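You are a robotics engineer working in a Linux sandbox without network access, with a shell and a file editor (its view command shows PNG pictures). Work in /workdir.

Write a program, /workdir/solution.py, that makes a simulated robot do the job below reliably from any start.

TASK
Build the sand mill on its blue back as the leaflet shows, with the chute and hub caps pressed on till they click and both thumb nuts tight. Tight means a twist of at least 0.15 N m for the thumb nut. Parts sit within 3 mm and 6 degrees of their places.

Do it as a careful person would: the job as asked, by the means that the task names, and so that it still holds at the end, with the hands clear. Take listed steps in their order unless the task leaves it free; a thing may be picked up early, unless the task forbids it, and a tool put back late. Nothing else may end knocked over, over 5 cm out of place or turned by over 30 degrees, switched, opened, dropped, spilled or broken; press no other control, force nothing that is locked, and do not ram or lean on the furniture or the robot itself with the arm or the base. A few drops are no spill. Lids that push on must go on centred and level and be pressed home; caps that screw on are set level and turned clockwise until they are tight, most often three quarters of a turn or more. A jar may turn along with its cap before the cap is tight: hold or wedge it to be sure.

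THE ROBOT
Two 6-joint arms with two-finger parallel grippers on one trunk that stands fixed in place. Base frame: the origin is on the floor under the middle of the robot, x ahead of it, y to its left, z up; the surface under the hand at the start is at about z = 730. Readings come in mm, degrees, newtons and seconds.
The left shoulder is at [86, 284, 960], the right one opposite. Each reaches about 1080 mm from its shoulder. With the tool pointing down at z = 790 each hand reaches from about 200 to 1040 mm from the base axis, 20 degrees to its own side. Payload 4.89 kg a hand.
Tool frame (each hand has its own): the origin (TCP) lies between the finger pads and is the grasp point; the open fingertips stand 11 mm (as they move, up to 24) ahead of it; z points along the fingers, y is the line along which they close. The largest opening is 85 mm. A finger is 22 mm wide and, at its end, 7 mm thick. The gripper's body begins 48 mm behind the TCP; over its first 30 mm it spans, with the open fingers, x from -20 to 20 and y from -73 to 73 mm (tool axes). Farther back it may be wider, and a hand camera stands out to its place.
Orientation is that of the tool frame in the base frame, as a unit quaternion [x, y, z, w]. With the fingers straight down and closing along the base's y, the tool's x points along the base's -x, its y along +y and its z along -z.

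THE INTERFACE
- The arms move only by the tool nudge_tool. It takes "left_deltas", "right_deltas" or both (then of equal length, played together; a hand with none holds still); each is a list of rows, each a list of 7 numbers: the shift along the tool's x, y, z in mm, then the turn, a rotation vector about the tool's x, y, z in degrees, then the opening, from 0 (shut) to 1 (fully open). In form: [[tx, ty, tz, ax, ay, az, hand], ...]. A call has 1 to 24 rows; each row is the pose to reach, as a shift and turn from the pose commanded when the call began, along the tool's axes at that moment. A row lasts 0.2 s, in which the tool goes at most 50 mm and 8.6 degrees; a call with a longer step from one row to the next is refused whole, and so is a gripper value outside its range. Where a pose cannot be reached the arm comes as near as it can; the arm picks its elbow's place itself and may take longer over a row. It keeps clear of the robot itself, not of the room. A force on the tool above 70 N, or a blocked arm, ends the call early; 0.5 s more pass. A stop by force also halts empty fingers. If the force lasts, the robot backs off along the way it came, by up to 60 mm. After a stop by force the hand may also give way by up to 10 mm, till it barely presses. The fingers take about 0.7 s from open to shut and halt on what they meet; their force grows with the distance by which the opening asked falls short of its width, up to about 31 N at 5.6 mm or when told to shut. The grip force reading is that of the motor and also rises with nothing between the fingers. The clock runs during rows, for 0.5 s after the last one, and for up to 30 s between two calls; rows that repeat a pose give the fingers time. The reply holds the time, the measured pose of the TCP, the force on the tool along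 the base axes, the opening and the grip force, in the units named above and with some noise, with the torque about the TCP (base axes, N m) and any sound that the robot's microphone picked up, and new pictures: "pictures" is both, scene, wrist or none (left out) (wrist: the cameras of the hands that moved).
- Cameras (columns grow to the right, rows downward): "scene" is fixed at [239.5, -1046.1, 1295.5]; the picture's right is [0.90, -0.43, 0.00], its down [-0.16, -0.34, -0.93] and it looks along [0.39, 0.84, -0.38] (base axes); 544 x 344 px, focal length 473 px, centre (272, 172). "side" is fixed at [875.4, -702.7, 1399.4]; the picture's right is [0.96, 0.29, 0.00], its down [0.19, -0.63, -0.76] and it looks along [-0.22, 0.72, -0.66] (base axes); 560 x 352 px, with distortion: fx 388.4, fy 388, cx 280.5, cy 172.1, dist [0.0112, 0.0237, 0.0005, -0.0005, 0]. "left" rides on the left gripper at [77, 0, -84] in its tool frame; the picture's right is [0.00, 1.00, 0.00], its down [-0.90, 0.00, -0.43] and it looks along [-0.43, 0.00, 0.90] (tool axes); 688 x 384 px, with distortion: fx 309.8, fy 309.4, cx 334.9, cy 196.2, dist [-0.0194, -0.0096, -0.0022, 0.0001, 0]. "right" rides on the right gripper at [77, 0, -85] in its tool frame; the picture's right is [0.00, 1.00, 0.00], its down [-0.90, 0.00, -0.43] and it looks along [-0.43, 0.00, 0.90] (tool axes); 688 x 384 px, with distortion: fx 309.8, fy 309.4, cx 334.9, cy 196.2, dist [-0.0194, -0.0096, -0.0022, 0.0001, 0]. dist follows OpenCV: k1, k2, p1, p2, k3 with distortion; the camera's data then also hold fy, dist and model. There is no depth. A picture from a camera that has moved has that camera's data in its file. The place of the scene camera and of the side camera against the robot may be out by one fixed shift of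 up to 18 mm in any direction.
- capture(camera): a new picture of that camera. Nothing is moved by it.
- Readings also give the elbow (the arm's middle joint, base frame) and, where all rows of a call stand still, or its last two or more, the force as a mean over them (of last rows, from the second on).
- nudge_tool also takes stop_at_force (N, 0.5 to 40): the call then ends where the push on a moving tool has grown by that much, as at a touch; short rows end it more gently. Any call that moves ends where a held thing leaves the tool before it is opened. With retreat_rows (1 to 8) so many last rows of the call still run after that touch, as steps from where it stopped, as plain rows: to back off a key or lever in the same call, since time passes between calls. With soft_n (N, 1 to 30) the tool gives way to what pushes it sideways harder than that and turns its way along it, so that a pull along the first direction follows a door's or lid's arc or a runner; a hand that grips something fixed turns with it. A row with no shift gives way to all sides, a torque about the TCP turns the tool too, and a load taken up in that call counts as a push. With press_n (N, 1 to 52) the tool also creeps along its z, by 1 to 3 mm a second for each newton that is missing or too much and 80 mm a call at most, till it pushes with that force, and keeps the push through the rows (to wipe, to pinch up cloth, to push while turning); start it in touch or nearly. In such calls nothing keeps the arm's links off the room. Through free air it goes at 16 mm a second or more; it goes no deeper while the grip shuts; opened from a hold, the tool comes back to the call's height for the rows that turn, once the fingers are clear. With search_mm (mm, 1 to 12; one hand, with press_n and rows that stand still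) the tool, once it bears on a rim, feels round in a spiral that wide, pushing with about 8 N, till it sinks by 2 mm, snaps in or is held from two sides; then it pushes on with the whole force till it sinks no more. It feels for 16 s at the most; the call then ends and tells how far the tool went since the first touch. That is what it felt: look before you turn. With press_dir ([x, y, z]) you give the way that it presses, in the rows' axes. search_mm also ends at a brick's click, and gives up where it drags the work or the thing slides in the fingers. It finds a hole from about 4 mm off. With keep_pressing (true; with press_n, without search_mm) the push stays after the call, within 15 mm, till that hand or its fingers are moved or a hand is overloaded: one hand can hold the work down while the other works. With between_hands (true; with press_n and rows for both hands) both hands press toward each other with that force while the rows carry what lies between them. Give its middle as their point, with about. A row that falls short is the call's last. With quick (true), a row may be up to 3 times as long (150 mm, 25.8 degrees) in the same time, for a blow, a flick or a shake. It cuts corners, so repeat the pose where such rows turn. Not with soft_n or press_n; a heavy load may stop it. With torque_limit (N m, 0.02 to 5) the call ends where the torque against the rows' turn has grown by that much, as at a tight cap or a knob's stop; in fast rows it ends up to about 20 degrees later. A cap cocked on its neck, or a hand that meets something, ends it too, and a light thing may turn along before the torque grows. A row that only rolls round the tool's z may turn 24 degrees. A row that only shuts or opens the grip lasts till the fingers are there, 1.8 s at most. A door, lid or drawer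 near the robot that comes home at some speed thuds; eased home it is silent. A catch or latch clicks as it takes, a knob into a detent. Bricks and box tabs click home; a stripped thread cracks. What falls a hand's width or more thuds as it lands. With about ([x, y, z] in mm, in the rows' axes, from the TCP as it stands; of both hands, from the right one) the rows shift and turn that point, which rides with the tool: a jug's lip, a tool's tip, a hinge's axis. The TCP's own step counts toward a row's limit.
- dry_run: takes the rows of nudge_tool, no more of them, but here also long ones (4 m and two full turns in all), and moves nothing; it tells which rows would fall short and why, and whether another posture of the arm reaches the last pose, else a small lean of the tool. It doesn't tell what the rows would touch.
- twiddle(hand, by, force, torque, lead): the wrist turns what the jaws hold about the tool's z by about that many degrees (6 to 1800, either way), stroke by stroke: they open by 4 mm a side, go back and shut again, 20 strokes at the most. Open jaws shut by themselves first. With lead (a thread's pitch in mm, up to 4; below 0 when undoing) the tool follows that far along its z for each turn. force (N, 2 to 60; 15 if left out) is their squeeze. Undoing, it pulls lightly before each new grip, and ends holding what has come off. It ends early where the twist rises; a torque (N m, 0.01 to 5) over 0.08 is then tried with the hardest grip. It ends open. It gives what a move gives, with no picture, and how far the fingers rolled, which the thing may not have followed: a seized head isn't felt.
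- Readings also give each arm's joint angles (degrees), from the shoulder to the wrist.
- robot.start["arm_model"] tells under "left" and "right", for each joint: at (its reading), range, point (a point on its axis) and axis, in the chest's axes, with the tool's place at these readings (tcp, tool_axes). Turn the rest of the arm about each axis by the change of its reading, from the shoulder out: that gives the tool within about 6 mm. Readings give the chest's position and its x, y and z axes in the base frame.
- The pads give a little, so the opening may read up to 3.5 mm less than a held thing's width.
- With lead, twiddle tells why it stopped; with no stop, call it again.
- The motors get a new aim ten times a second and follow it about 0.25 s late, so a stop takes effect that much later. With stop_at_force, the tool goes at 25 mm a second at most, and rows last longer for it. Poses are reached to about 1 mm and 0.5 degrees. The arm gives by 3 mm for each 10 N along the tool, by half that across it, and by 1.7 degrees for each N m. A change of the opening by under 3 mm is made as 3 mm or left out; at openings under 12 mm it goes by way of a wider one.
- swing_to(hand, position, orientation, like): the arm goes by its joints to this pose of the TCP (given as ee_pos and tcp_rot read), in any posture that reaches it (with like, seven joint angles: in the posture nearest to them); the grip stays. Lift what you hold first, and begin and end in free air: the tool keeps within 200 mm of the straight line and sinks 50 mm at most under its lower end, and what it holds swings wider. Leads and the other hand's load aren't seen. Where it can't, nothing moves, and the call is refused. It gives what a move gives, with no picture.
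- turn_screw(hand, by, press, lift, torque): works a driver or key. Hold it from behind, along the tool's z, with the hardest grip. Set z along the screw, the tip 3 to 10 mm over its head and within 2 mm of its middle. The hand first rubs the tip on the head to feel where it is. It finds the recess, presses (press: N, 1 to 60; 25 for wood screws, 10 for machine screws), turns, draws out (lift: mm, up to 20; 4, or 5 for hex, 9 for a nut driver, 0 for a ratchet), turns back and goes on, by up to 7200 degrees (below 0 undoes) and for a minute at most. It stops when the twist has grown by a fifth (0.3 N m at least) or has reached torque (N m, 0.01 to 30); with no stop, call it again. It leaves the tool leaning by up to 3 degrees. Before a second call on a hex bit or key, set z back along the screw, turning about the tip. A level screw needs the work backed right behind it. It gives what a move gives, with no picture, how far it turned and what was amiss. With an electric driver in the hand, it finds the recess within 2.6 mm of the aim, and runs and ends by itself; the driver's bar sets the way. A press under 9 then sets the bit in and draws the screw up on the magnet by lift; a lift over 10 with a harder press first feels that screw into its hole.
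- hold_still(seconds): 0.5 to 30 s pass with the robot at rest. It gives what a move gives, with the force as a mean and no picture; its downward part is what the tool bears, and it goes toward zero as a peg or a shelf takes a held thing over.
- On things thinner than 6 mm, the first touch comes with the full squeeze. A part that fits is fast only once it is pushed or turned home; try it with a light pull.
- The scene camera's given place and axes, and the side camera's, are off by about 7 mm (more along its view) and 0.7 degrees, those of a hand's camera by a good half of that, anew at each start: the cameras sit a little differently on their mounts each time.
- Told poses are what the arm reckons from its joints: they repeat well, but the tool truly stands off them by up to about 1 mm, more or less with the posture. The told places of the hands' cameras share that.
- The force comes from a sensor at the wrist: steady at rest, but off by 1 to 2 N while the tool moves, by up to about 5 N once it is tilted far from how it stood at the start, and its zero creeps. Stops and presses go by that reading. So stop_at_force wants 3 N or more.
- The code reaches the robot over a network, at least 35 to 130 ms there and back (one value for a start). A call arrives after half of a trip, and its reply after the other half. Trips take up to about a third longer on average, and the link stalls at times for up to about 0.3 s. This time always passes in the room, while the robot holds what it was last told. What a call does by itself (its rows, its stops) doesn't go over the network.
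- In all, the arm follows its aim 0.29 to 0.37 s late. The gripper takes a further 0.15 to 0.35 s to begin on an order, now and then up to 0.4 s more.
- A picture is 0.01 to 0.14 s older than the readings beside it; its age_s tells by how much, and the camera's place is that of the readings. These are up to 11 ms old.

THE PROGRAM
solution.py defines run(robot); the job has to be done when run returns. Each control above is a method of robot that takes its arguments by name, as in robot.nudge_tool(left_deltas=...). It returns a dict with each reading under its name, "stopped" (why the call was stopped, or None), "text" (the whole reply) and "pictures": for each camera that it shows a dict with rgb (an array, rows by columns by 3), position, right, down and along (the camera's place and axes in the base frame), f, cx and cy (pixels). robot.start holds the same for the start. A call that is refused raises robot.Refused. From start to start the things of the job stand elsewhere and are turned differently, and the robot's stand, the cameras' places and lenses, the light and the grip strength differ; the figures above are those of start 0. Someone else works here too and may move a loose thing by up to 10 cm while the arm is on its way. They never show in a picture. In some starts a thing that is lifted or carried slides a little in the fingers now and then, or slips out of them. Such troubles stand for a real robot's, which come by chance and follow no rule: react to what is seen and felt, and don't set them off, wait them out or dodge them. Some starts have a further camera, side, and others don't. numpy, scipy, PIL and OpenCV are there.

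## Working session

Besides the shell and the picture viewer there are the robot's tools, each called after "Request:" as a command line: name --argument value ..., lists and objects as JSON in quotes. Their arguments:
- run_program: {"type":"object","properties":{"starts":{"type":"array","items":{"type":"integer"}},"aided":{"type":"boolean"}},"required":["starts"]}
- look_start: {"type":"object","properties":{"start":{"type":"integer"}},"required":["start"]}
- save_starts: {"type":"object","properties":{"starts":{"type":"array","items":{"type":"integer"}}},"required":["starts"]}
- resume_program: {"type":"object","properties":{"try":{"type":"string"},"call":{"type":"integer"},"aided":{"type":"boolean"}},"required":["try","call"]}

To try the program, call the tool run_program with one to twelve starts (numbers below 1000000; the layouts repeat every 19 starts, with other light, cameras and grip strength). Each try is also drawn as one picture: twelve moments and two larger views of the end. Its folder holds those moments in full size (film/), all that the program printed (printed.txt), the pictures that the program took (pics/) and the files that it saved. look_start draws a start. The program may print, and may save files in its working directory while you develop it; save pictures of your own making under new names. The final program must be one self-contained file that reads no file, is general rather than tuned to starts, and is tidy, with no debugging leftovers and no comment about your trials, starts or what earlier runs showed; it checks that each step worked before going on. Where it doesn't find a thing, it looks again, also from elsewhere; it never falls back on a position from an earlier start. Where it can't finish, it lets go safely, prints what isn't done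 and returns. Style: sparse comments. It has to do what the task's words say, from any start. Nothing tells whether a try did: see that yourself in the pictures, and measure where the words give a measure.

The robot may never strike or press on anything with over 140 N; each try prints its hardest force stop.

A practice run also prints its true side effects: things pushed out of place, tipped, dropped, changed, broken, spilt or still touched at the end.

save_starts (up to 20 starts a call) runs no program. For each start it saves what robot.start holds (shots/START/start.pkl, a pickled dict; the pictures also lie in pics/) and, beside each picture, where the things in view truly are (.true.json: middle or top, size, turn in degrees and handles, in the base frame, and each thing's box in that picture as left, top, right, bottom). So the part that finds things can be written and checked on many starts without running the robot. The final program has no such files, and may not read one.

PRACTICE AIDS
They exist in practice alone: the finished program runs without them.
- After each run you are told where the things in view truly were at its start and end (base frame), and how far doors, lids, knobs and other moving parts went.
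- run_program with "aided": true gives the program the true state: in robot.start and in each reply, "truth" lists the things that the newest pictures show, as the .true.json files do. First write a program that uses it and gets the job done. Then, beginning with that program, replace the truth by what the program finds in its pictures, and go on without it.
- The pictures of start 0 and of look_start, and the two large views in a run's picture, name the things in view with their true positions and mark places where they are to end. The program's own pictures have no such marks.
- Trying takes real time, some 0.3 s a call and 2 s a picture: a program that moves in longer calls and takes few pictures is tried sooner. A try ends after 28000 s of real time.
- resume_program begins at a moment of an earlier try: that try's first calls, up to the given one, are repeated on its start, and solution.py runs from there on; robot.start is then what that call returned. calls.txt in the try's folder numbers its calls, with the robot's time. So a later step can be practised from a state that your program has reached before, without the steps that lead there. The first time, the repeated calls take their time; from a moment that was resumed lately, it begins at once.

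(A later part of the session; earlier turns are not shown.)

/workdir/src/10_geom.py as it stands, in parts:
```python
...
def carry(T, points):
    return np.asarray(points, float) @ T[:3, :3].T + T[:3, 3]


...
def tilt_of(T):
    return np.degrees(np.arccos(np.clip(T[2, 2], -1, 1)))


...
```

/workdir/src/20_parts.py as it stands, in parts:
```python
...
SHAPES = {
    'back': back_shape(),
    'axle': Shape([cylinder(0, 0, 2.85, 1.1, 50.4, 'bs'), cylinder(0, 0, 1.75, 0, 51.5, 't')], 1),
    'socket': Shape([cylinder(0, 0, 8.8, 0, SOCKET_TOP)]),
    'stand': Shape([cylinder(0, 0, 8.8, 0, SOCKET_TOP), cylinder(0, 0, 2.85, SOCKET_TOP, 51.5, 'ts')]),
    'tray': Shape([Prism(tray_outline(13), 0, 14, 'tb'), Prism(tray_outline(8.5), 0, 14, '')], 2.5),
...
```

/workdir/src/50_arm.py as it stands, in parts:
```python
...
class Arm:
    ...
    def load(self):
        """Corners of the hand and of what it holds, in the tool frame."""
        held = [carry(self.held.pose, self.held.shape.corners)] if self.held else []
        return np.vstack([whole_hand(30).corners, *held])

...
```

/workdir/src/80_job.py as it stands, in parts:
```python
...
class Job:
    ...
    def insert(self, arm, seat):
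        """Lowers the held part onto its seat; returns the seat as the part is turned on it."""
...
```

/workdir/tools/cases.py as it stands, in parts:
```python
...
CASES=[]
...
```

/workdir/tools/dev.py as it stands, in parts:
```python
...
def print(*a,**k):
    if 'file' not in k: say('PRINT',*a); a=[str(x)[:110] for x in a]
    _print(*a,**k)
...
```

```bash
cd /workdir && cat tools/dev.py; cat tools/cases.py tools/show.py; cat /tmp/u10.py /tmp/r.py /tmp/drop.py
```

```text
# ---- dev hooks
import time,traceback,pickle,os,functools as _ft
np.set_printoptions(suppress=True,linewidth=220,precision=2)
T0=time.time(); DEV={'n':0,'depth':0}
class Logged:
    def __init__(s,r):
        s._r=r; s.start=r.start; s.Refused=r.Refused; s.n=0; s.t=0; s.f=open('calls_dev.txt','w'); s.truth=[]
    def __getattr__(s,n):
        f=getattr(s._r,n)
        def g(*a,**k):
            o=f(*a,**k); s.n+=1; s.t=o.get('time',s.t)
            if n=='nudge_tool':
                h='left' if 'left_deltas' in k else 'right'; rows=k[h+'_deltas']
                opt={a:b for a,b in k.items() if 'deltas' not in a and a!='press_dir'}
                base=('time','left_','right_','chest','left j','right j','stops so')
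                extra=' | '.join(l[:170] for l in o['text'].split('\n') if not l.startswith(base))
                line=f"{s.n} t{s.t} {h[0]} {len(rows)}r {np.round(rows[-1],1)} {opt or ''} -> {o[h+'_ee_pos']} F{o[h+'_contact_force']} T{o[h+'_torque']} w{o[h+'_gripper_width']} j6 {o[h+'_joint angles'][-1]} {extra}"
                s.f.write(line+'\n'); s.f.flush()
                if o.get('heard') or 'reach' in extra or 'left the tool' in extra or 'blocked' in extra: say('!',extra)
            return o
        return g
LOG=open('dev.txt','w')
def say(*a):
    r=DEV.get('robot'); print(f"[{r.n if r else 0} t{r.t if r else 0:.0f} r{time.time()-T0:.0f}]"+' '*DEV['depth'],*a,flush=True,file=LOG)
_print=print
def print(*a,**k):
    if 'file' not in k: say('PRINT',*a); a=[str(x)[:110] for x in a]
    _print(*a,**k)
def xyz(T): return np.r_[T[:3,3],yaw_of(T)].round(1)
def brief(x):
    if isinstance(x,Arm): return x.hand[0]
    if isinstance(x,Thing): return f"{x.kind}{xyz(x.pose)}"
    if isinstance(x,np.ndarray): return str(xyz(x)) if x.shape==(4,4) else str(x.round(1)) if x.size<8 else ''
    if isinstance(x,(tuple,list)): return '('+' '.join(brief(y) for y in x[:4])+')'
    if isinstance(x,float): return f'{x:.2f}'
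    if callable(x) or isinstance(x,(Picture,Bench)): return ''
    return str(x)
def traced(cls,*names):
    for name in names:
        def wrap_(f,name=name):
            def g(self,*a,**k):
                say(name,*[brief(x) for x in a]); DEV['depth']+=1
                try: o=f(self,*a,**k)
                finally: DEV['depth']-=1
                if o is not None: say(' =',brief(o))
                return o
            return g
        setattr(cls,name,wrap_(getattr(cls,name)))
_look=Arm.look
def look(self):
    p=_look(self); DEV['n']+=1; p.n=DEV['n']
    pickle.dump(dict(tool=p.tool,mount=p.mount,opening=p.opening,hand=p.hand,shot={k:v for k,v in self.link.reply['pictures'][self.hand].items() if k!='rgb'},
        things=[(t.kind,t.colour,t.pose,t.hand,t.seat) for t in (DEV['job'].bench.things if DEV['job'].bench else [])]),open(f'p{p.n:03d}.pkl','wb'))
    cv2.imwrite(f'p{p.n:03d}.png',p.rgb[...,::-1]); watch(self.link.reply.get('truth') or [],p.n,self); return p
KNOWN=[]
def watch(truth,n,arm):
    open('truth.txt','a').write(f'p{n} '+' '.join(f"{t['name'].replace(' ','_')}{t['centre']}y{t.get('yaw',0):.0f}t{t.get('tilt')}".replace(', ',',') for t in truth)+'\n')
    for t in truth:
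        if 'centre' not in t: continue
        t.setdefault('tilt',0); t.setdefault('yaw',0)
        if arm.held and arm.held.kind in t['name']+(' wheel' if 'paddle' in t['name'] else '') and norm(t['centre']-arm.pose[:3,3])<45 and t.get('foot_top_z',[0])[0]>733:
            say('  ~inhand',f'p{n}',t['name'],carry(inv(arm.pose),t['centre']).round(1),'tilt',t['tilt'],'believed',arm.held.centre.round(1),f'{tilt_of(arm.pose@arm.held.pose):.0f}'); continue
        same=[k for k in KNOWN if k['name']==t['name']]
        if not any(norm(np.subtract(k['centre'],t['centre']))<2.1 and abs(k['tilt']-t['tilt'])<3 for k in same):
            if len(same)>={'hub cap':3,'steel axle':3,'thumb nut':2}.get(t['name'],1): say('  ~true',f'p{n}',t['name'],t['centre'],'yaw',t['yaw'],'tilt',t['tilt'],t.get('foot_top_z'))
            KNOWN.append(t)
Arm.look=look
_refine=refine
def refine(pictures,free,*a,**k):
    old={b:b.pose for b in free}; tr=_refine(pictures,free,*a,**k)
    import sys; who=sys._getframe(1).f_code.co_name
    if who=='fit_mill': who=sys._getframe(2).f_code.co_name
    if who not in('best_pose','best_fit'):
        say(' fit',who,'p%s'%getattr(pictures[-1],'n',''),*[(f"{b.kind} {untwist(inv(old[b])@b.pose).round(1)}" if not b.base else b.kind)+f" s{support(tr[b]):.2f}/{sum(len(t.uv) for t in tr[b])}" for b in free])
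    return tr
_bf=best_fit
def best_fit(pictures,thing,*a):
    import sys; who=sys._getframe(1).f_code.co_name; old=thing.pose; e=_bf(pictures,thing,*a)
    if who!='fit': say(' fit',who,f'p{pictures[-1].n}',thing.kind,untwist(inv(old)@thing.pose).round(1),f's{e:.2f}',f'l{likeness(pictures,thing):.2f}' if thing.colour else '',f'seat error {untwist(inv(thing.seat)@thing.local).round(1)}' if thing.base else '')
    return e
_fh=Job.fit_held
def fit_held(self,arm,picture):
    p=arm.held; old=p.pose; e=_fh(self,arm,picture); D=p.pose@inv(old); t=Trace(picture,p,picture.own,2)
    say(' held',f'p{picture.n}',np.r_[p.centre-carry(old,p.shape.centre),untwist(D)[3:]].round(1),f's{support([t]):.2f}/{len(t.uv)}',f'l{likeness([picture],p):.2f}' if p.colour else '',f'w{arm.opening}')
Job.fit_held=fit_held
_ts=Bench.take_stock
def take_stock(self,pictures):
    old={t:t.pose for t in self.things}; _ts(self,pictures)
    for t in old:
        if t not in self.things: say(' gone',brief(t))
        elif norm(t.pose[:3,3]-old[t][:3,3])>2: say(' moved',brief(t),(t.pose[:3,3]-old[t][:3,3]).round(1))
    new=[brief(t) for t in self.things if t not in old]
    if new: say(' new',*new)
    if self.missing(): say(' missing',self.missing())
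Bench.take_stock=take_stock
_pg=plan_grip
def plan_grip(bench,arm,part,goals,*a):
    t=time.time(); c,p=_pg(bench,arm,part,goals,*a)
    if p or time.time()-t>3: say(' plan',arm.hand[0],part.kind,f'{c:.1f}',p and f"lean {tilt_of(p[0]@DOWN):.0f} head {wrap(yaw_of(p[0]@inv(DOWN))-arm.facing(p[0][:3,3])):.0f}/{wrap(yaw_of(p[2]@p[1]@inv(DOWN))-arm.facing(p[2][:3,3])):.0f}",f'{time.time()-t:.1f}s')
    return c,p
Job.plain={}
_lg=Job.let_go
def let_go(self,arm):
    say(' let_go at',untwist(inv(self.back.pose)@arm.pose@arm.held.pose).round(1)); _lg(self,arm)
Job.let_go=let_go
_press=Arm.press
def press(self,force,angle=0.,*a,**k):
    o=_press(self,force,angle,*a,**k); say(f' press {force} {angle:.0f} -> z{self.pose[2,3]:.1f} j6 {self.joints[-1]} F{self.force.round(1)} Tz {self.twist} w{self.opening}',(o or '')[:50]); return o
Arm.press=press
_bi=Job.build_in
def build_in(self,kind,colour,seat):
    n=len(STEPS)-len(self.todo); say('STEP',n,kind,colour)
    pickle.dump(dict(call=DEV['robot'].n,things=[(t.kind,t.colour,t.pose,t.hand,t.seat) for t in self.bench.things],origin=self.origin,todo=len(self.todo),
        arms=[{k:getattr(a,k) for k in('mount','order','aim','calibrated','station')} for a in self.arms],busy=self.arms.index(self.busy or self.arms[0]),start={k:v for k,v in DEV['first'].items()}if n==0 else None),open(f'ck{DEV["robot"].n}.pkl','wb'))
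    if n>=DEV.get('until',99): raise KeyboardInterrupt
    return _bi(self,kind,colour,seat)
Job.build_in=build_in
traced(Job,'calibrate','survey','inspect','put_aside','place_back','push_home','confirm','tighten','nip_up','run_down','gauge','hold_down','plan_hold','recover','find_back','make_way','reach_for')
_init=Job.__init__
def init(self,robot):
    _init(self,robot); DEV['job']=self
    if DEV.get('resume'):
        run_,call=DEV['resume']; ck=pickle.load(open(f'/workdir/runs/{run_}/ck{call}.pkl','rb')); things=[]
        for k,c,p,h,s in ck['things']: t=Thing(k,c,p); t.hand,t.seat=h,s; things.append(t)
        self.bench=Bench([t for t in things if t.kind=='back'][0]); self.bench.things=things; self.origin=ck['origin']; self.todo=STEPS[-ck['todo']:]
        [self.bench.seat(t,t.seat) for t in things if t.seat is not None]; self.link.reply=DEV['now']
        for a,d in zip(self.arms,ck['arms']): a.__dict__.update(d)
        self.busy=self.arms[ck['busy']]; self.prepare=lambda:None
Job.__init__=init
_run=run
def run(robot):
    robot=DEV['robot']=Logged(robot)
    if DEV.get('resume'):
        import glob
        DEV['now']=robot.start; robot.n=DEV['resume'][1]
        robot.start=pickle.load(open(DEV.get('first_from') or f'/workdir/runs/{DEV["resume"][0]}/first.pkl','rb'))
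    DEV['first']={}; pickle.dump(robot.start,open('first.pkl','wb'))
    try: _run(robot)
    except KeyboardInterrupt: DEV['job'].withdraw()
    except Exception: say(traceback.format_exc()); print('EXC',traceback.format_exc()[-100:])
    print('END',len(DEV['job'].todo),'left; t',round(robot.t),'real',round(time.time()-T0))
import sys,glob,re,ast; sys.path.insert(0,'/workdir/tools')
from show import *
CASES=[]
for f in sorted(glob.glob('/workdir/runs/023*/dev.txt')):
    for l in open(f):
        if 'CASE' in l: CASES.append((f.split('/')[-2],*ast.literal_eval(l.split('CASE ')[1])))
def tile(p,c,half=60,scale=2):
    uv=p.pixels(np.array(c,float)).round().astype(int); im=cv2.copyMakeBorder(p.rgb,200,200,200,200,cv2.BORDER_CONSTANT)
    x,y=np.clip(uv,-100,700)+200; return cv2.resize(im[y-half:y+half,x-half:x+half],None,fx=scale,fy=scale,interpolation=cv2.INTER_CUBIC)
def sheet(tiles,cols,out):
    tiles=tiles+[tiles[0]*0]*(-len(tiles)%cols)
    cv2.imwrite(out,np.vstack([np.hstack(tiles[i:i+cols]) for i in range(0,len(tiles),cols)])[...,::-1])
# show.py run scale cols n n n ... -> v/s.png with the believed edges drawn
exec(open('/workdir/tools/data.py').read()) if 'pics_of' not in globals() else None
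def load(run,n):
    d=pickle.load(open(f'/workdir/runs/{run}/p{n:03d}.pkl','rb')); shot=dict(d['shot'],rgb=np.ascontiguousarray(cv2.imread(f'/workdir/runs/{run}/p{n:03d}.png')[...,::-1]))
    p=Picture(shot,d['hand'],d['tool'],d['opening']); p.mount=d['mount']; p.own=[Body(fingers(p.opening),np.eye(4),p.hand)]; T=[]
    for k,c,pose,h,s in d['things']: t=Thing(k,c,pose); t.hand,t.seat=h,s; T.append(t)
    back=[t for t in T if t.kind=='back']
    for t in T:
        if t.seat is not None: pose=t.pose; t.base=back[0]; t.pose=pose
    p.n=n; return p,T
if __name__=='__main__' and sys.argv[0].endswith('show.py'):
    run,s,cols=sys.argv[1],float(sys.argv[2]),int(sys.argv[3]); ims=[]
    for n in sys.argv[4:]:
        p,T=load(run,int(n.rstrip('r'))); im=draw(p,[] if n.endswith('r') else [t for t in T if t.kind!='tray' and t.hand in(None,p.hand)],s)
        cv2.putText(im,n,(5,20),0,.7,(0,255,255),2); ims.append(im)
    cv2.imwrite('/workdir/v/s.png',tile(ims,cols))
DEV['until']=10
DEV['resume']=('020_start84',285)

def build(self):
    rng=np.random.default_rng(int(abs(self.arms[0].chain.tool[0,3])*10)+int(self.back.pose[0,3]))
    order=[12,0,13,1,14,2,3,10,9,11,4,5,6,7,8]; done=[]; seen=[]
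    for i in order:
        kind,colour,seat=STEPS[i]
        try:
            parts=lambda:[t for t in self.bench.supply(kind,colour) if t in first]
            if not done: first=list(self.bench.things)
            if not parts(): continue
            self.search=lambda wanted:None
            arm,_,goal=self.take(parts,lambda:spun(self.back.pose@seat,kind)); done.append(i)
            part=arm.held; self.travel(arm,arm.aim); way=[overhead(p,arm.load) for p in arm.line(arm.aim,overhead(goal@inv(part.pose),arm.load))]
            k=int(rng.integers(0,max(1,min(len(way)-1,8)))); way+=way[-1:]*3
            rows=[[*map(float,untwist(inv(arm.aim)@p)),0. if j<k else 1.] for j,p in enumerate(way[:22])]
            r=self.link.call('nudge_tool',**{arm.hand+'_deltas':rows}); arm.order=1.; arm.track(way[:22][-1],True); arm.held=None; self.bench.forget(part)
            spot=way[min(k+1,len(way)-1)][:3,3].copy(); spot[2]=TABLE; say('DROP',kind,colour,spot.round(),r.get('heard'))
            self.view(arm,spot,330); name={'cap':'hub cap','wheel':f'{colour} paddle'}.get(kind,kind)
            c=[t for t in self.link.reply['truth'] if name in t['name'] and 'centre' in t and not any(b.kind in(kind,'stand') and norm(b.centre[:2]-t['centre'][:2])<6 for b in self.bench.things) and not any(norm(np.subtract(t['centre'],o))<3 for o in seen)]
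            if not c: continue
            t=min(c,key=lambda t:norm(t['centre']-spot)); seen.append(t['centre']); n0=DEV['n']
            for h,l in ((0,10),(110,0),(-110,0)): self.view(arm,np.array([*t['centre'][:2],TABLE+15])+rng.normal(0,5,3),190,h,l)
            say('CASE',repr((kind,colour,n0,DEV['n'],spot.round().tolist(),{k:t.get(k) for k in('centre','yaw','tilt')})))
        except Trouble as t: say('trouble',t); self.recover(True)
    self.todo=[]
Job.build=build
```

```bash
cd /workdir && ls runs | tail -12; grep -n "STEP 1[01]" runs/024_start89/dev.txt | head; awk '/STEP 10/{f=1} f' runs/024_start89/dev.txt | cut -c1-190 | head -70
```

```text
021_start84
022_start76
022_start77
022_start82
023_start85
023_start86
023_start87
023_start88
024_start78
024_start89
024_start90
024_start98
346:[344 t532 r806] STEP 10 nut yellow
460:[378 t585 r974] STEP 10 nut yellow
541:[397 t616 r1137] STEP 10 nut yellow
581:[440 t678 r1223] STEP 10 nut yellow
596:[476 t738 r1301] STEP 10 nut yellow
611:[512 t798 r1377] STEP 10 nut yellow
[344 t532 r806] STEP 10 nut yellow
[344 t532 r806]  plan r nut 1.2 lean 0 head -3/-75 0.3s
[344 t532 r806] inspect r nut[ 770.7 -386.6  734.     0.1] [ 770.7 -386.6  761.4   -2.4]
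[346 t536 r811]   fit shows p103 nut [-0.5  0.9  0.   0.   0.   0. ] s0.53 l0.79 
[346 t536 r811]  = True
[346 t536 r811]  plan r nut 1.2 lean 0 head -3/-75 0.1s
[346 t536 r811] reach_for r nut[ 770.2 -385.7  734.     0.1] [ 770.2 -385.7  761.4   -1.2] 38
[349 t542 r817]   fit shows p104 nut [ 0.4 -0.1  0.   0.   0.   0. ] s0.55 l0.78 
[350 t544 r819]  = True
[355 t552 r832]   ~inhand p105 thumb nut [ 0.3  0.3 17.5] tilt 0 believed [ 0.   0.  19.9] 0
[355 t552 r832]  held p105 [-0.7 -0.1 -0.8  0.1 -0.1 -0. ] s0.64/131 l0.79 w26.4
[355 t552 r832]  fit fit_back p105 back [ 0.1 -0.5  0.   0.   0.   0.1] s0.83/370 chute s0.98/109 hopper s0.85/268 foot s0.93/60 bar s0.87/168 axle s0.00/1 axle s0.00/0 axle s0.00/0
[358 t556 r839]   ~inhand p106 thumb nut [ 0.6 -0.2 18.1] tilt 0 believed [-0.7 -0.1 19.1] 0
[358 t556 r839]  held p106 [ 0.   0.1 -0.1 -0.1 -0.   0. ] s0.50/131 l0.79 w26.4
[358 t556 r839]  fit line_up p106 back [-0.1  0.3  0.   0.   0.  -0.1] s0.72/309 chute s0.90/82 hopper s0.83/266 foot s0.93/54 bar s0.85/224 axle s0.17/7 axle s0.00/0 axle s0.00/0
[361 t559 r848]   ~true p107 sand mill back [742.0, -4.0, 765.0] yaw 8.0 tilt 1 [730.0, 799.0]
[361 t559 r848]   ~true p107 cross bar [734.0, -15.0, 784.0] yaw 9.0 tilt 5 [773.0, 794.0]
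[361 t559 r848]   ~true p107 steel axle [748.0, 35.0, 764.0] yaw -116.0 tilt 1 [738.0, 790.0]
[361 t559 r848]   ~true p107 red paddle wheel [748.0, 35.0, 761.0] yaw -122.0 tilt 1 [745.0, 776.0]
[361 t559 r848]   ~true p107 steel axle [763.0, -68.0, 762.0] yaw -127.0 tilt 1 [736.0, 789.0]
[361 t559 r848]   ~true p107 yellow paddle wheel [730.0, -21.0, 761.0] yaw 68.0 tilt 1 [745.0, 776.0]
[361 t559 r848]   ~true p107 steel axle [730.0, -20.0, 764.0] yaw -111.0 tilt 1 [738.0, 790.0]
[361 t559 r848]   ~true p107 sand hopper [728.0, 92.0, 759.0] yaw 8.0 tilt 1 [738.0, 781.0]
[361 t559 r848]   ~true p107 mill foot [758.0, -113.0, 757.0] yaw 9.0 tilt 1 [735.0, 778.0]
[361 t559 r848]   ~true p107 sand chute [704.0, 26.0, 756.0] yaw 8.0 tilt 1 [738.0, 773.0]
[361 t559 r848]   ~inhand p107 thumb nut [ 0.3 -0.1 18. ] tilt 1 believed [-0.7 -0.  19. ] 0
[361 t559 r849]  held p107 [ 0.  -0.1 -0.1  0.1  0.9  0. ] s0.56/131 l0.78 w26.4
[361 t559 r849]  fit line_up p107 back [0.1 0.1 0.  0.  0.  0. ] s0.54/288 chute s0.80/74 hopper s0.65/265 foot s0.96/46 bar s0.70/252 axle s0.00/0 axle s0.00/0 axle s0.00/0
[364 t562 r865]   ~true p108 sand mill back [740.0, -3.0, 769.0] yaw 9.0 tilt 3 [730.0, 808.0]
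[364 t562 r865]   ~true p108 cross bar [733.0, -14.0, 788.0] yaw 9.0 tilt 6 [774.0, 802.0]
[364 t562 r865]   ~true p108 steel axle [746.0, 36.0, 769.0] yaw -116.0 tilt 4 [743.0, 796.0]
[364 t562 r865]   ~true p108 red paddle wheel [746.0, 36.0, 766.0] yaw -122.0 tilt 3 [750.0, 783.0]
[364 t562 r865]   ~true p108 steel axle [762.0, -67.0, 765.0] yaw -126.0 tilt 5 [739.0, 791.0]
[364 t562 r865]   ~true p108 yellow paddle wheel [728.0, -19.0, 765.0] yaw 68.0 tilt 3 [748.0, 782.0]
[364 t562 r865]   ~true p108 steel axle [729.0, -20.0, 768.0] yaw -111.0 tilt 5 [742.0, 794.0]
[364 t562 r865]   ~true p108 green paddle wheel [761.0, -67.0, 762.0] yaw -22.0 tilt 3 [745.0, 779.0]
[364 t562 r865]   ~true p108 sand hopper [726.0, 93.0, 767.0] yaw 8.0 tilt 3 [744.0, 790.0]
[364 t562 r865]   ~true p108 mill foot [756.0, -111.0, 758.0] yaw 9.0 tilt 3 [735.0, 780.0]
[364 t562 r865]   ~true p108 sand chute [702.0, 28.0, 762.0] yaw 8.0 tilt 3 [744.0, 780.0]
[364 t562 r865]   ~inhand p108 thumb nut [-0.1 -0.1 18.7] tilt 3 believed [-0.7 -0.2 18.9] 0
[364 t562 r865]  held p108 [-0.   0.  -0.1 -0.1  2.8  0. ] s0.57/131 l0.79 w26.4
[364 t562 r865]  fit line_up p108 back [-1.1  0.3  0.   0.   0.  -0.1] s0.57/318 chute s0.64/89 hopper s0.39/274 foot s0.90/59 bar s0.44/219 axle s0.00/0 axle s0.00/0 axle s0.00/0
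[364 t562 r866]  fit fit_back p108 back [-0.9  0.3  0.   0.   0.  -0.3] s0.50/322 chute s0.57/87 hopper s0.34/272 foot s0.83/59 bar s0.43/219 axle s0.00/0 axle s0.00/0 axle s0.00/0
[367 t566 r881]   ~true p109 sand mill back [738.0, -1.0, 779.0] yaw 9.0 tilt 8 [730.0, 828.0]
[367 t566 r881]   ~true p109 cross bar [732.0, -13.0, 798.0] yaw 9.0 tilt 11 [775.0, 820.0]
[367 t566 r881]   ~true p109 steel axle [745.0, 37.0, 781.0] yaw -117.0 tilt 9 [755.0, 807.0]
[367 t566 r881]   ~true p109 red paddle wheel [744.0, 38.0, 778.0] yaw -122.0 tilt 8 [759.0, 797.0]
[367 t566 r882]   ~true p109 steel axle [760.0, -65.0, 770.0] yaw -127.0 tilt 9 [744.0, 796.0]
[367 t566 r882]   ~true p109 yellow paddle wheel [726.0, -17.0, 775.0] yaw 68.0 tilt 8 [755.0, 794.0]
[367 t566 r882]   ~true p109 steel axle [727.0, -18.0, 778.0] yaw -111.0 tilt 9 [751.0, 804.0]
[367 t566 r882]   ~true p109 green paddle wheel [759.0, -65.0, 767.0] yaw -22.0 tilt 8 [748.0, 787.0]
[367 t566 r882]   ~true p109 sand hopper [724.0, 95.0, 783.0] yaw 8.0 tilt 8 [756.0, 809.0]
[367 t566 r882]   ~true p109 mill foot [753.0, -109.0, 761.0] yaw 9.0 tilt 8 [735.0, 787.0]
[367 t566 r882]   ~true p109 sand chute [700.0, 30.0, 776.0] yaw 8.0 tilt 8 [756.0, 795.0]
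[367 t566 r882]   ~inhand p109 thumb nut [-0.3  0.3 18.4] tilt 8 believed [-0.7 -0.1 18.8] 0
[367 t566 r882]  held p109 [-0.1  0.  -0.2 -0.2  7.2  0.1] s0.67/131 l0.82 w26.4
[367 t566 r882]  fit fit_back p109 back [-1.2  0.4  0.   0.   0.  -0.1] s0.38/355 chute s0.29/125 hopper s0.33/287 foot s0.37/70 bar s0.23/133 axle s0.00/12 axle s0.00/0 axle s0.00/0
[369 t569 r901]   ~true p110 sand mill back [778.0, -16.0, 814.0] yaw 86.0 tilt 24 [730.0, 897.0]
[369 t569 r901]   ~true p110 cross bar [793.0, -21.0, 830.0] yaw 88.0 tilt 27 [778.0, 882.0]
[369 t569 r901]   ~true p110 steel axle [744.0, 2.0, 822.0] yaw -43.0 tilt 27 [797.0, 847.0]
[369 t569 r901]   ~true p110 red paddle wheel [743.0, 1.0, 819.0] yaw -48.0 tilt 25 [793.0, 846.0]
[369 t569 r901]   ~true p110 steel axle [841.0, -13.0, 787.0] yaw -52.0 tilt 27 [763.0, 812.0]
[369 t569 r901]   ~true p110 yellow paddle wheel [790.0, -31.0, 808.0] yaw 142.0 tilt 25 [780.0, 836.0]
[369 t569 r901]   ~true p110 steel axle [791.0, -31.0, 811.0] yaw -38.0 tilt 27 [786.0, 836.0]
[369 t569 r901]   ~true p110 green paddle wheel [840.0, -14.0, 785.0] yaw 56.0 tilt 25 [757.0, 813.0]
[369 t569 r901]   ~true p110 sand hopper [685.0, -3.0, 840.0] yaw 86.0 tilt 24 [804.0, 876.0]
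[369 t569 r901]   ~true p110 mill foot [878.0, -32.0, 771.0] yaw 87.0 tilt 24 [735.0, 807.0]
[369 t569 r901]   ~true p110 sand chute [739.0, -44.0, 825.0] yaw 86.0 tilt 24 [801.0, 848.0]
[369 t569 r901]   ~inhand p110 thumb nut [-0.6  0.2 18.5] tilt 24 believed [-0.8 -0.1 18.5] 11
[369 t569 r901]  fit fit_back p110 back [ 1.2  0.9  0.   0.   0.  -1. ] s0.08/388 chute s0.07/200 hopper s0.19/190 foot s0.01/363 bar s0.18/840 axle s0.00/0 axle s0.00/0 axle s0.00/0
```

```bash
cd /workdir && awk '$1>=352 && $1<=366' runs/024_start89/calls_dev.txt | cut -c1-230; echo; grep -n "STEP 10" runs/024_start90/dev.txt runs/024_start98/dev.txt; grep -n "let_go at" runs/024_start9[08]/dev.txt runs/021*/dev.txt | cut -c1-120 | tail -32
```

```text
352 t547.0 r 4r [  0.   0. -20.   0.   0.  -0.   0.]  -> [770.6, -386.4, 781.4] F[0.2, 0.3, -0.5] T[-0.03, 0.03, 0.01] w26.4 j6 -8.3 
353 t548.5 r 4r [  0.1   0.1 -61.1   0.   -0.   -0.    0. ]  -> [770.8, -385.7, 843.2] F[0.0, 0.2, -0.4] T[0.0, -0.01, 0.0] w26.4 j6 -8.3 
354 t552.2 r 15r [ 70.7 463.8   1.    0.   -0.2  36.8   0. ]  -> [700.1, 77.6, 841.5] F[0.4, 0.1, 0.0] T[0.0, 0.04, 0.03] w26.4 j6 65.1 
356 t553.8 r 2r [ 1.  -0.8  0.  -0.1  0.1 -0.   0. ]  -> [698.9, 78.0, 841.8] F[0.3, -0.2, -0.3] T[0.04, 0.04, 0.01] w26.4 j6 65.1 
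357 t555.6 r 6r [-0.1 -0.2 16.1  0.   0.  -0.   0. ] {'stop_at_force': 5} -> [698.6, 77.8, 825.1] F[0.5, 0.1, 0.5] T[-0.01, 0.07, 0.02] w26.4 j6 65.1 
359 t557.5 r 2r [ 0.1  0.2  2.   0.2  0.1 -0.   0. ]  -> [698.7, 77.9, 823.4] F[0.1, 0.4, 0.5] T[-0.06, 0.03, 0.04] w26.4 j6 65.1 
360 t559.1 r 10r [-0.1 -0.  18.7  0.   0.  -0.   0. ] {'stop_at_force': 5} -> [699.4, 77.9, 818.0] F[0.5, 0.2, -3.0] T[0.09, 0.09, 0.01] w26.4 j6 65.1 stopped in row 6 (right hand): the force on the tool changed by as much as was 
362 t561.2 r 3r [ 0.  -0.  -7.3  0.   0.   0.   0. ]  -> [699.7, 78.3, 825.6] F[0.3, 0.1, -3.0] T[0.11, 0.06, 0.02] w26.4 j6 65.0 
363 t562.5 r 3r [ 0.7 -0.4  0.2 -0.3 -1.1 -0.1  0. ] {'stop_at_force': 5} -> [697.7, 78.2, 825.7] F[0.9, 0.1, -2.7] T[0.12, 0.17, 0.02] w26.4 j6 65.3 
365 t564.6 r 2r [ -0.2   0.  -16.3  -0.    0.   -0.    0. ]  -> [697.9, 78.3, 842.2] F[0.0, -0.2, -2.9] T[0.16, 0.03, 0.02] w26.4 j6 65.3 
366 t565.7 r 2r [ 1.2  0.2  0.7  0.2 -2.8 -0.   0. ]  -> [697.6, 78.6, 842.3] F[0.4, 0.5, -3.0] T[0.07, 0.09, 0.0] w26.4 j6 66.2 

runs/024_start90/dev.txt:264:[271 t483 r717] STEP 10 nut yellow
runs/024_start98/dev.txt:274:[267 t454 r683] STEP 10 nut yellow
runs/024_start90/dev.txt:114:[132 t244 r365]  let_go at [-36.1  44.    6.1   0.4   0.2  -0.3]
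runs/024_start90/dev.txt:138:[155 t288 r423]  let_go at [ 12.   38.   14.    0.1  -0.  -98.8]
runs/024_start90/dev.txt:162:[177 t326 r480]  let_go at [-14.1 -14.4  13.9   0.2   0.1 179.8]
runs/024_start90/dev.txt:186:[199 t362 r531]  let_go at [  12.3  -66.    13.7    0.2   -0.4 -180. ]
runs/024_start90/dev.txt:210:[222 t404 r597]  let_go at [-0.2 88.3  7.3 -0.5  0.1 -0. ]
runs/024_start90/dev.txt:234:[244 t440 r651]  let_go at [  -0.3 -106.6    6.1   -0.1   -0.     0. ]
runs/024_start90/dev.txt:258:[266 t477 r706]  let_go at [-0.4  0.4 47.2  0.2  0.2  0.2]
runs/024_start90/dev.txt:294:[300 t526 r800]  let_go at [-32.2  89.2  56.4   1.   -0.2 120.1]
runs/024_start90/dev.txt:337:[376 t685 r1272]  let_go at [ -32.3 -106.5   57.6   -0.1    0.5 -149.9]
runs/024_start90/dev.txt:416:[499 t931 r2043]  let_go at [  12.2   38.6   52.3    2.8   -2.5 -165.2]
runs/024_start90/dev.txt:442:[522 t976 r2102]  let_go at [-14.6 -12.9  52.5   0.8   0.2   0.2]
runs/024_start90/dev.txt:493:[571 t1071 r2220]  let_go at [ 11.2 -64.8  51.9   1.   -0.2 165.1]
runs/024_start98/dev.txt:40:[54 t101 r153]  let_go at [12.1 38.1  5.7  0.1  0.3 14.9]
runs/024_start98/dev.txt:64:[76 t136 r209]  let_go at [-13.8 -14.4   5.2   0.    0.   30.2]
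runs/024_start98/dev.txt:88:[98 t174 r258]  let_go at [ 12.2 -66.3   5.5  -0.2  -0.2  14.8]
runs/024_start98/dev.txt:117:[124 t221 r330]  let_go at [-35.6  43.1   7.3   0.5  -0.2  -0.5]
runs/024_start98/dev.txt:141:[146 t257 r384]  let_go at [ 12.2  38.2  13.8  -0.   -0.2 179.8]
runs/024_start98/dev.txt:165:[168 t293 r436]  let_go at [ -13.8  -13.9   13.9   -0.2    0.  -119.6]
runs/024_start98/dev.txt:189:[190 t328 r492]  let_go at [ 12.3 -65.9  13.5   0.2  -0.3 -59.9]
runs/024_start98/dev.txt:220:[218 t373 r565]  let_go at [ 0.4 87.3  5.5 -0.4  0.   0.3]
runs/024_start98/dev.txt:244:[240 t410 r620]  let_go at [   0.  -106.4    6.1   -0.3   -0.2   -0.3]
runs/024_start98/dev.txt:268:[262 t447 r675]  let_go at [ 0.4  0.5 46.6 -0.1 -0.1 -0.1]
runs/024_start98/dev.txt:292:[284 t482 r728]  let_go at [-30.6  87.3  56.8  -0.3  -0.7 -90.2]
runs/024_start98/dev.txt:345:[363 t649 r1229]  let_go at [ -31.8 -106.5   57.8    0.4    0.9  134.3]
runs/024_start98/dev.txt:432:[492 t905 r1999]  let_go at [ 11.9  38.7  52.3   0.2  -0.3 -89.4]
runs/024_start98/dev.txt:462:[516 t942 r2052]  let_go at [-14.  -14.3  51.7   0.2  -0.3 -14.9]
runs/024_start98/dev.txt:495:[541 t983 r2107]  let_go at [ 11.  -65.5  53.2   0.4  -0.  -15.8]
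runs/021_start84/dev.txt:20:[302 t499 r618]  let_go at [-31.   88.6  57.1  -0.6   0.  135.4]
runs/021_start84/dev.txt:122:[472 t801 r1317]  let_go at [ -30.3 -106.5   57.6   -0.1    0.5   30.9]
runs/021_start84/dev.txt:192:[607 t1054 r2076]  let_go at [ 11.8  39.2  51.2   0.2  -0.1 -15.1]
runs/021_start84/dev.txt:221:[630 t1088 r2135]  let_go at [-13.9 -13.   52.    0.2  -0.5 -89.7]
runs/021_start84/dev.txt:247:[653 t1124 r2210]  let_go at [ 11.3 -65.4  51.8  -0.1  -0.5  59.9]
```

```bash
cd /workdir && cp -r src old/src_g && cat tools/data.py | head -60; python3 - <<'E'
import sys; sys.path.insert(0,'tools')
from cases import *
for i,c in enumerate(CASES):
    if c[1] in('axle','bar'): print(i,c)
import pickle
loc=pickle.load(open('/tmp/loc.pkl','rb')); print(type(loc))
for i,c in enumerate(CASES):
    if i in loc: print(i,c[1],round(tilt_of(loc[i])),round(carry(loc[i],SHAPES[c[1]].corners)[:,2].min()-730),end=' | ')
E
```

```text
import sys,pickle,json,glob; sys.path.insert(0,'/workdir'); sys.path.insert(0,'/workdir/tools')
import numpy as np, cv2
np.set_printoptions(suppress=True,linewidth=220,precision=2)
src=''.join(open(f).read() for f in sorted(glob.glob('/workdir/src/*.py')))
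exec(compile(src,'src','exec'))
OFF={'sand mill back':('back',0,0),'cross bar':('bar',10,9),'sand chute':('chute',-3.3,8.2),'sand hopper':('hopper',0,-9),'mill foot':('foot',0,3.5),'thumb nut':('nut',0,0),'hub cap':('cap',0,0),'steel axle':('axle',0,0),'wheel':('wheel',0,0)}
def true_bodies(T):
    out=[]
    for t in T:
        k=OFF.get(t['name'],OFF['wheel'] if 'paddle' in t['name'] else None)
        if k:
            b=Body(SHAPES[k[0]],flat(*t['centre'][:2],t['foot_top_z'][0]+(k[0]=='bar'),t['yaw'])@shift(k[1],k[2])); b.kind=k[0]; b.name=t['name']
            b.label=t['name'].split()[0] if k[0]=='wheel' else k[0]; out.append(b)
    return out
def things(s):
    out=[]
    for f in glob.glob(f'/workdir/shots/{s%19}/pics/*.true.json'):
        for t in json.load(open(f))['things']:
            if not any(t['name']==u['name'] and norm(np.subtract(t['centre'],u['centre']))<3 for u in out): out.append(t)
    return out
def pics_of(replies):
    out=[]; mounts={}
    for o in replies:
        for h,shot in (o.get('pictures') or {}).items():
            if h in HANDS:
                tool=frame(o[h+'_ee_pos'],Rotation.from_quat(o[h+'_tcp_rot']).as_matrix())
                p=Picture(shot,h,tool,o[h+'_gripper_width']); p.mount=mounts.setdefault(h,inv(tool)@p.told)
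                p.own=[Body(fingers(p.opening),np.eye(4),h)]
            else: p=Picture(shot)
            p.name=h; out.append(p)
    return out
def start_pics(s): return pics_of([pickle.load(open(f'/workdir/shots/{s}/start.pkl','rb'))])
def run_pics(run): return pics_of([o for n,k,o in pickle.load(open(f'/workdir/runs/{run}/log.pkl','rb'))])
def draw(p,bodies,s=1):
    im=cv2.resize(p.rgb[...,::-1],None,fx=s,fy=s,interpolation=cv2.INTER_CUBIC)
    for b in bodies:
        t=Trace(p,b,list(bodies)+p.own,2)
        if not len(t.uv): continue
        for u,h in zip((t.uv+.5)*s-.5,t.hits()): cv2.circle(im,tuple(np.round(u*16).astype(int)),8,(0,255,0) if h else (0,0,255),-1,cv2.LINE_AA,4)
    return im
def tile(ims,cols):
    ims=list(ims); ims+=[np.zeros_like(ims[0])]*(-len(ims)%cols)
    return np.vstack([np.hstack(ims[i:i+cols]) for i in range(0,len(ims),cols)])
def calibrated(run):
    s=int(run.split('start')[1]); ps=[p for p in run_pics(run) if p.hand]; B=true_bodies(things(s))
    back=Thing('back','blue',[b for b in B if b.kind=='back'][0].pose)
    for h in HANDS:
        mine=[p for p in ps if p.hand==h]
        if len(mine)<3: ps=[p for p in ps if p.hand!=h]; continue
        refine(mine[-4:],{back:freedom([5,5,.1,.05,.05,3])},[],((16,8),(12,6))+WIDE,mount=freedom([4,4,10,.5,.5,.5]))
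        for p in mine: p.mount=mine[-1].mount
    return ps,B,back
RUNS=['013_start19','013_start20','013_start22','013_start23','013_start26','013_start31']
1 ('023_start85', 'axle', None, 28, 31, [705.0, 148.0, 730.0], {'centre': [732.0, 167.0, 733.0], 'yaw': 17.0, 'tilt': 90})
3 ('023_start85', 'axle', None, 40, 43, [722.0, 130.0, 730.0], {'centre': [729.0, 156.0, 733.0], 'yaw': -158.0, 'tilt': 90})
5 ('023_start85', 'axle', None, 52, 55, [736.0, 182.0, 730.0], {'centre': [769.0, 214.0, 733.0], 'yaw': -144.0, 'tilt': 90})
7 ('023_start85', 'bar', 'white', 65, 68, [741.0, -53.0, 730.0], {'centre': [727.0, -86.0, 749.0], 'yaw': -30.0, 'tilt': 4})
14 ('023_start86', 'axle', None, 30, 33, [762.0, 66.0, 730.0], {'centre': [746.0, 68.0, 738.0], 'yaw': -156.0, 'tilt': 79})
16 ('023_start86', 'axle', None, 42, 45, [696.0, 194.0, 730.0], {'centre': [734.0, 204.0, 737.0], 'yaw': 50.0, 'tilt': 90})
18 ('023_start86', 'axle', None, 54, 57, [704.0, 175.0, 730.0], {'centre': [713.0, 164.0, 737.0], 'yaw': -158.0, 'tilt': 90})
21 ('023_start86', 'bar', 'white', 72, 75, [779.0, -119.0, 730.0], {'centre': [761.0, -155.0, 746.0], 'yaw': -65.0, 'tilt': 7})
28 ('023_start87', 'axle', None, 21, 24, [745.0, -1.0, 730.0], {'centre': [757.0, -6.0, 738.0], 'yaw': -178.0, 'tilt': 90})
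30 ('023_start87', 'axle', None, 33, 36, [705.0, 160.0, 730.0], {'centre': [671.0, 176.0, 737.0], 'yaw': 161.0, 'tilt': 90})
32 ('023_start87', 'axle', None, 48, 51, [676.0, 276.0, 730.0], {'centre': [722.0, 323.0, 737.0], 'yaw': -151.0, 'tilt': 90})
35 ('023_start87', 'bar', 'white', 66, 69, [729.0, -158.0, 730.0], {'centre': [762.0, -173.0, 748.0], 'yaw': -103.0, 'tilt': 13})
42 ('023_start88', 'axle', None, 31, 34, [770.0, 209.0, 730.0], {'centre': [772.0, 208.0, 736.0], 'yaw': -150.0, 'tilt': 82})
44 ('023_start88', 'axle', None, 43, 46, [754.0, 88.0, 730.0], {'centre': [748.0, 87.0, 738.0], 'yaw': 159.0, 'tilt': 90})
46 ('023_start88', 'axle', None, 55, 58, [782.0, 108.0, 730.0], {'centre': [783.0, 120.0, 738.0], 'yaw': -176.0, 'tilt': 90})
49 ('023_start88', 'bar', 'white', 73, 76, [855.0, -68.0, 730.0], {'centre': [842.0, -86.0, 750.0], 'yaw': 59.0, 'tilt': 1})
<class 'dict'>
0 cap 86 0 | 2 cap 0 0 | 4 cap 1 4 | 6 chute 90 4 | 8 wheel 98 0 | 9 wheel 97 0 | 10 wheel 0 4 | 11 hopper 90 4 | 12 foot 90 5 | 13 cap 1 5 | 15 cap 155 2 | 17 cap 0 5 | 19 chute 90 1 | 20 nut 1 6 | 22 nut 178 1 | 23 wheel 7 0 | 24 wheel 0 5 | 25 wheel 16 5 | 26 hopper 13 1 | 27 foot 91 4 | 29 cap 180 2 | 31 cap 21 1 | 33 chute 0 1 | 34 nut 180 6 | 36 nut 36 0 | 37 wheel 0 5 | 38 wheel 22 5 | 39 hopper 160 1 | 40 foot 105 5 | 41 cap 0 0 | 43 cap 1 4 | 45 cap 179 7 | 47 chute 90 4 | 48 nut 179 4 | 50 nut 1 4 | 51 wheel 98 5 | 52 wheel 4 5 | 53 wheel 0 5 | 54 hopper 0 4 | 55 foot 89 4 | 
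```

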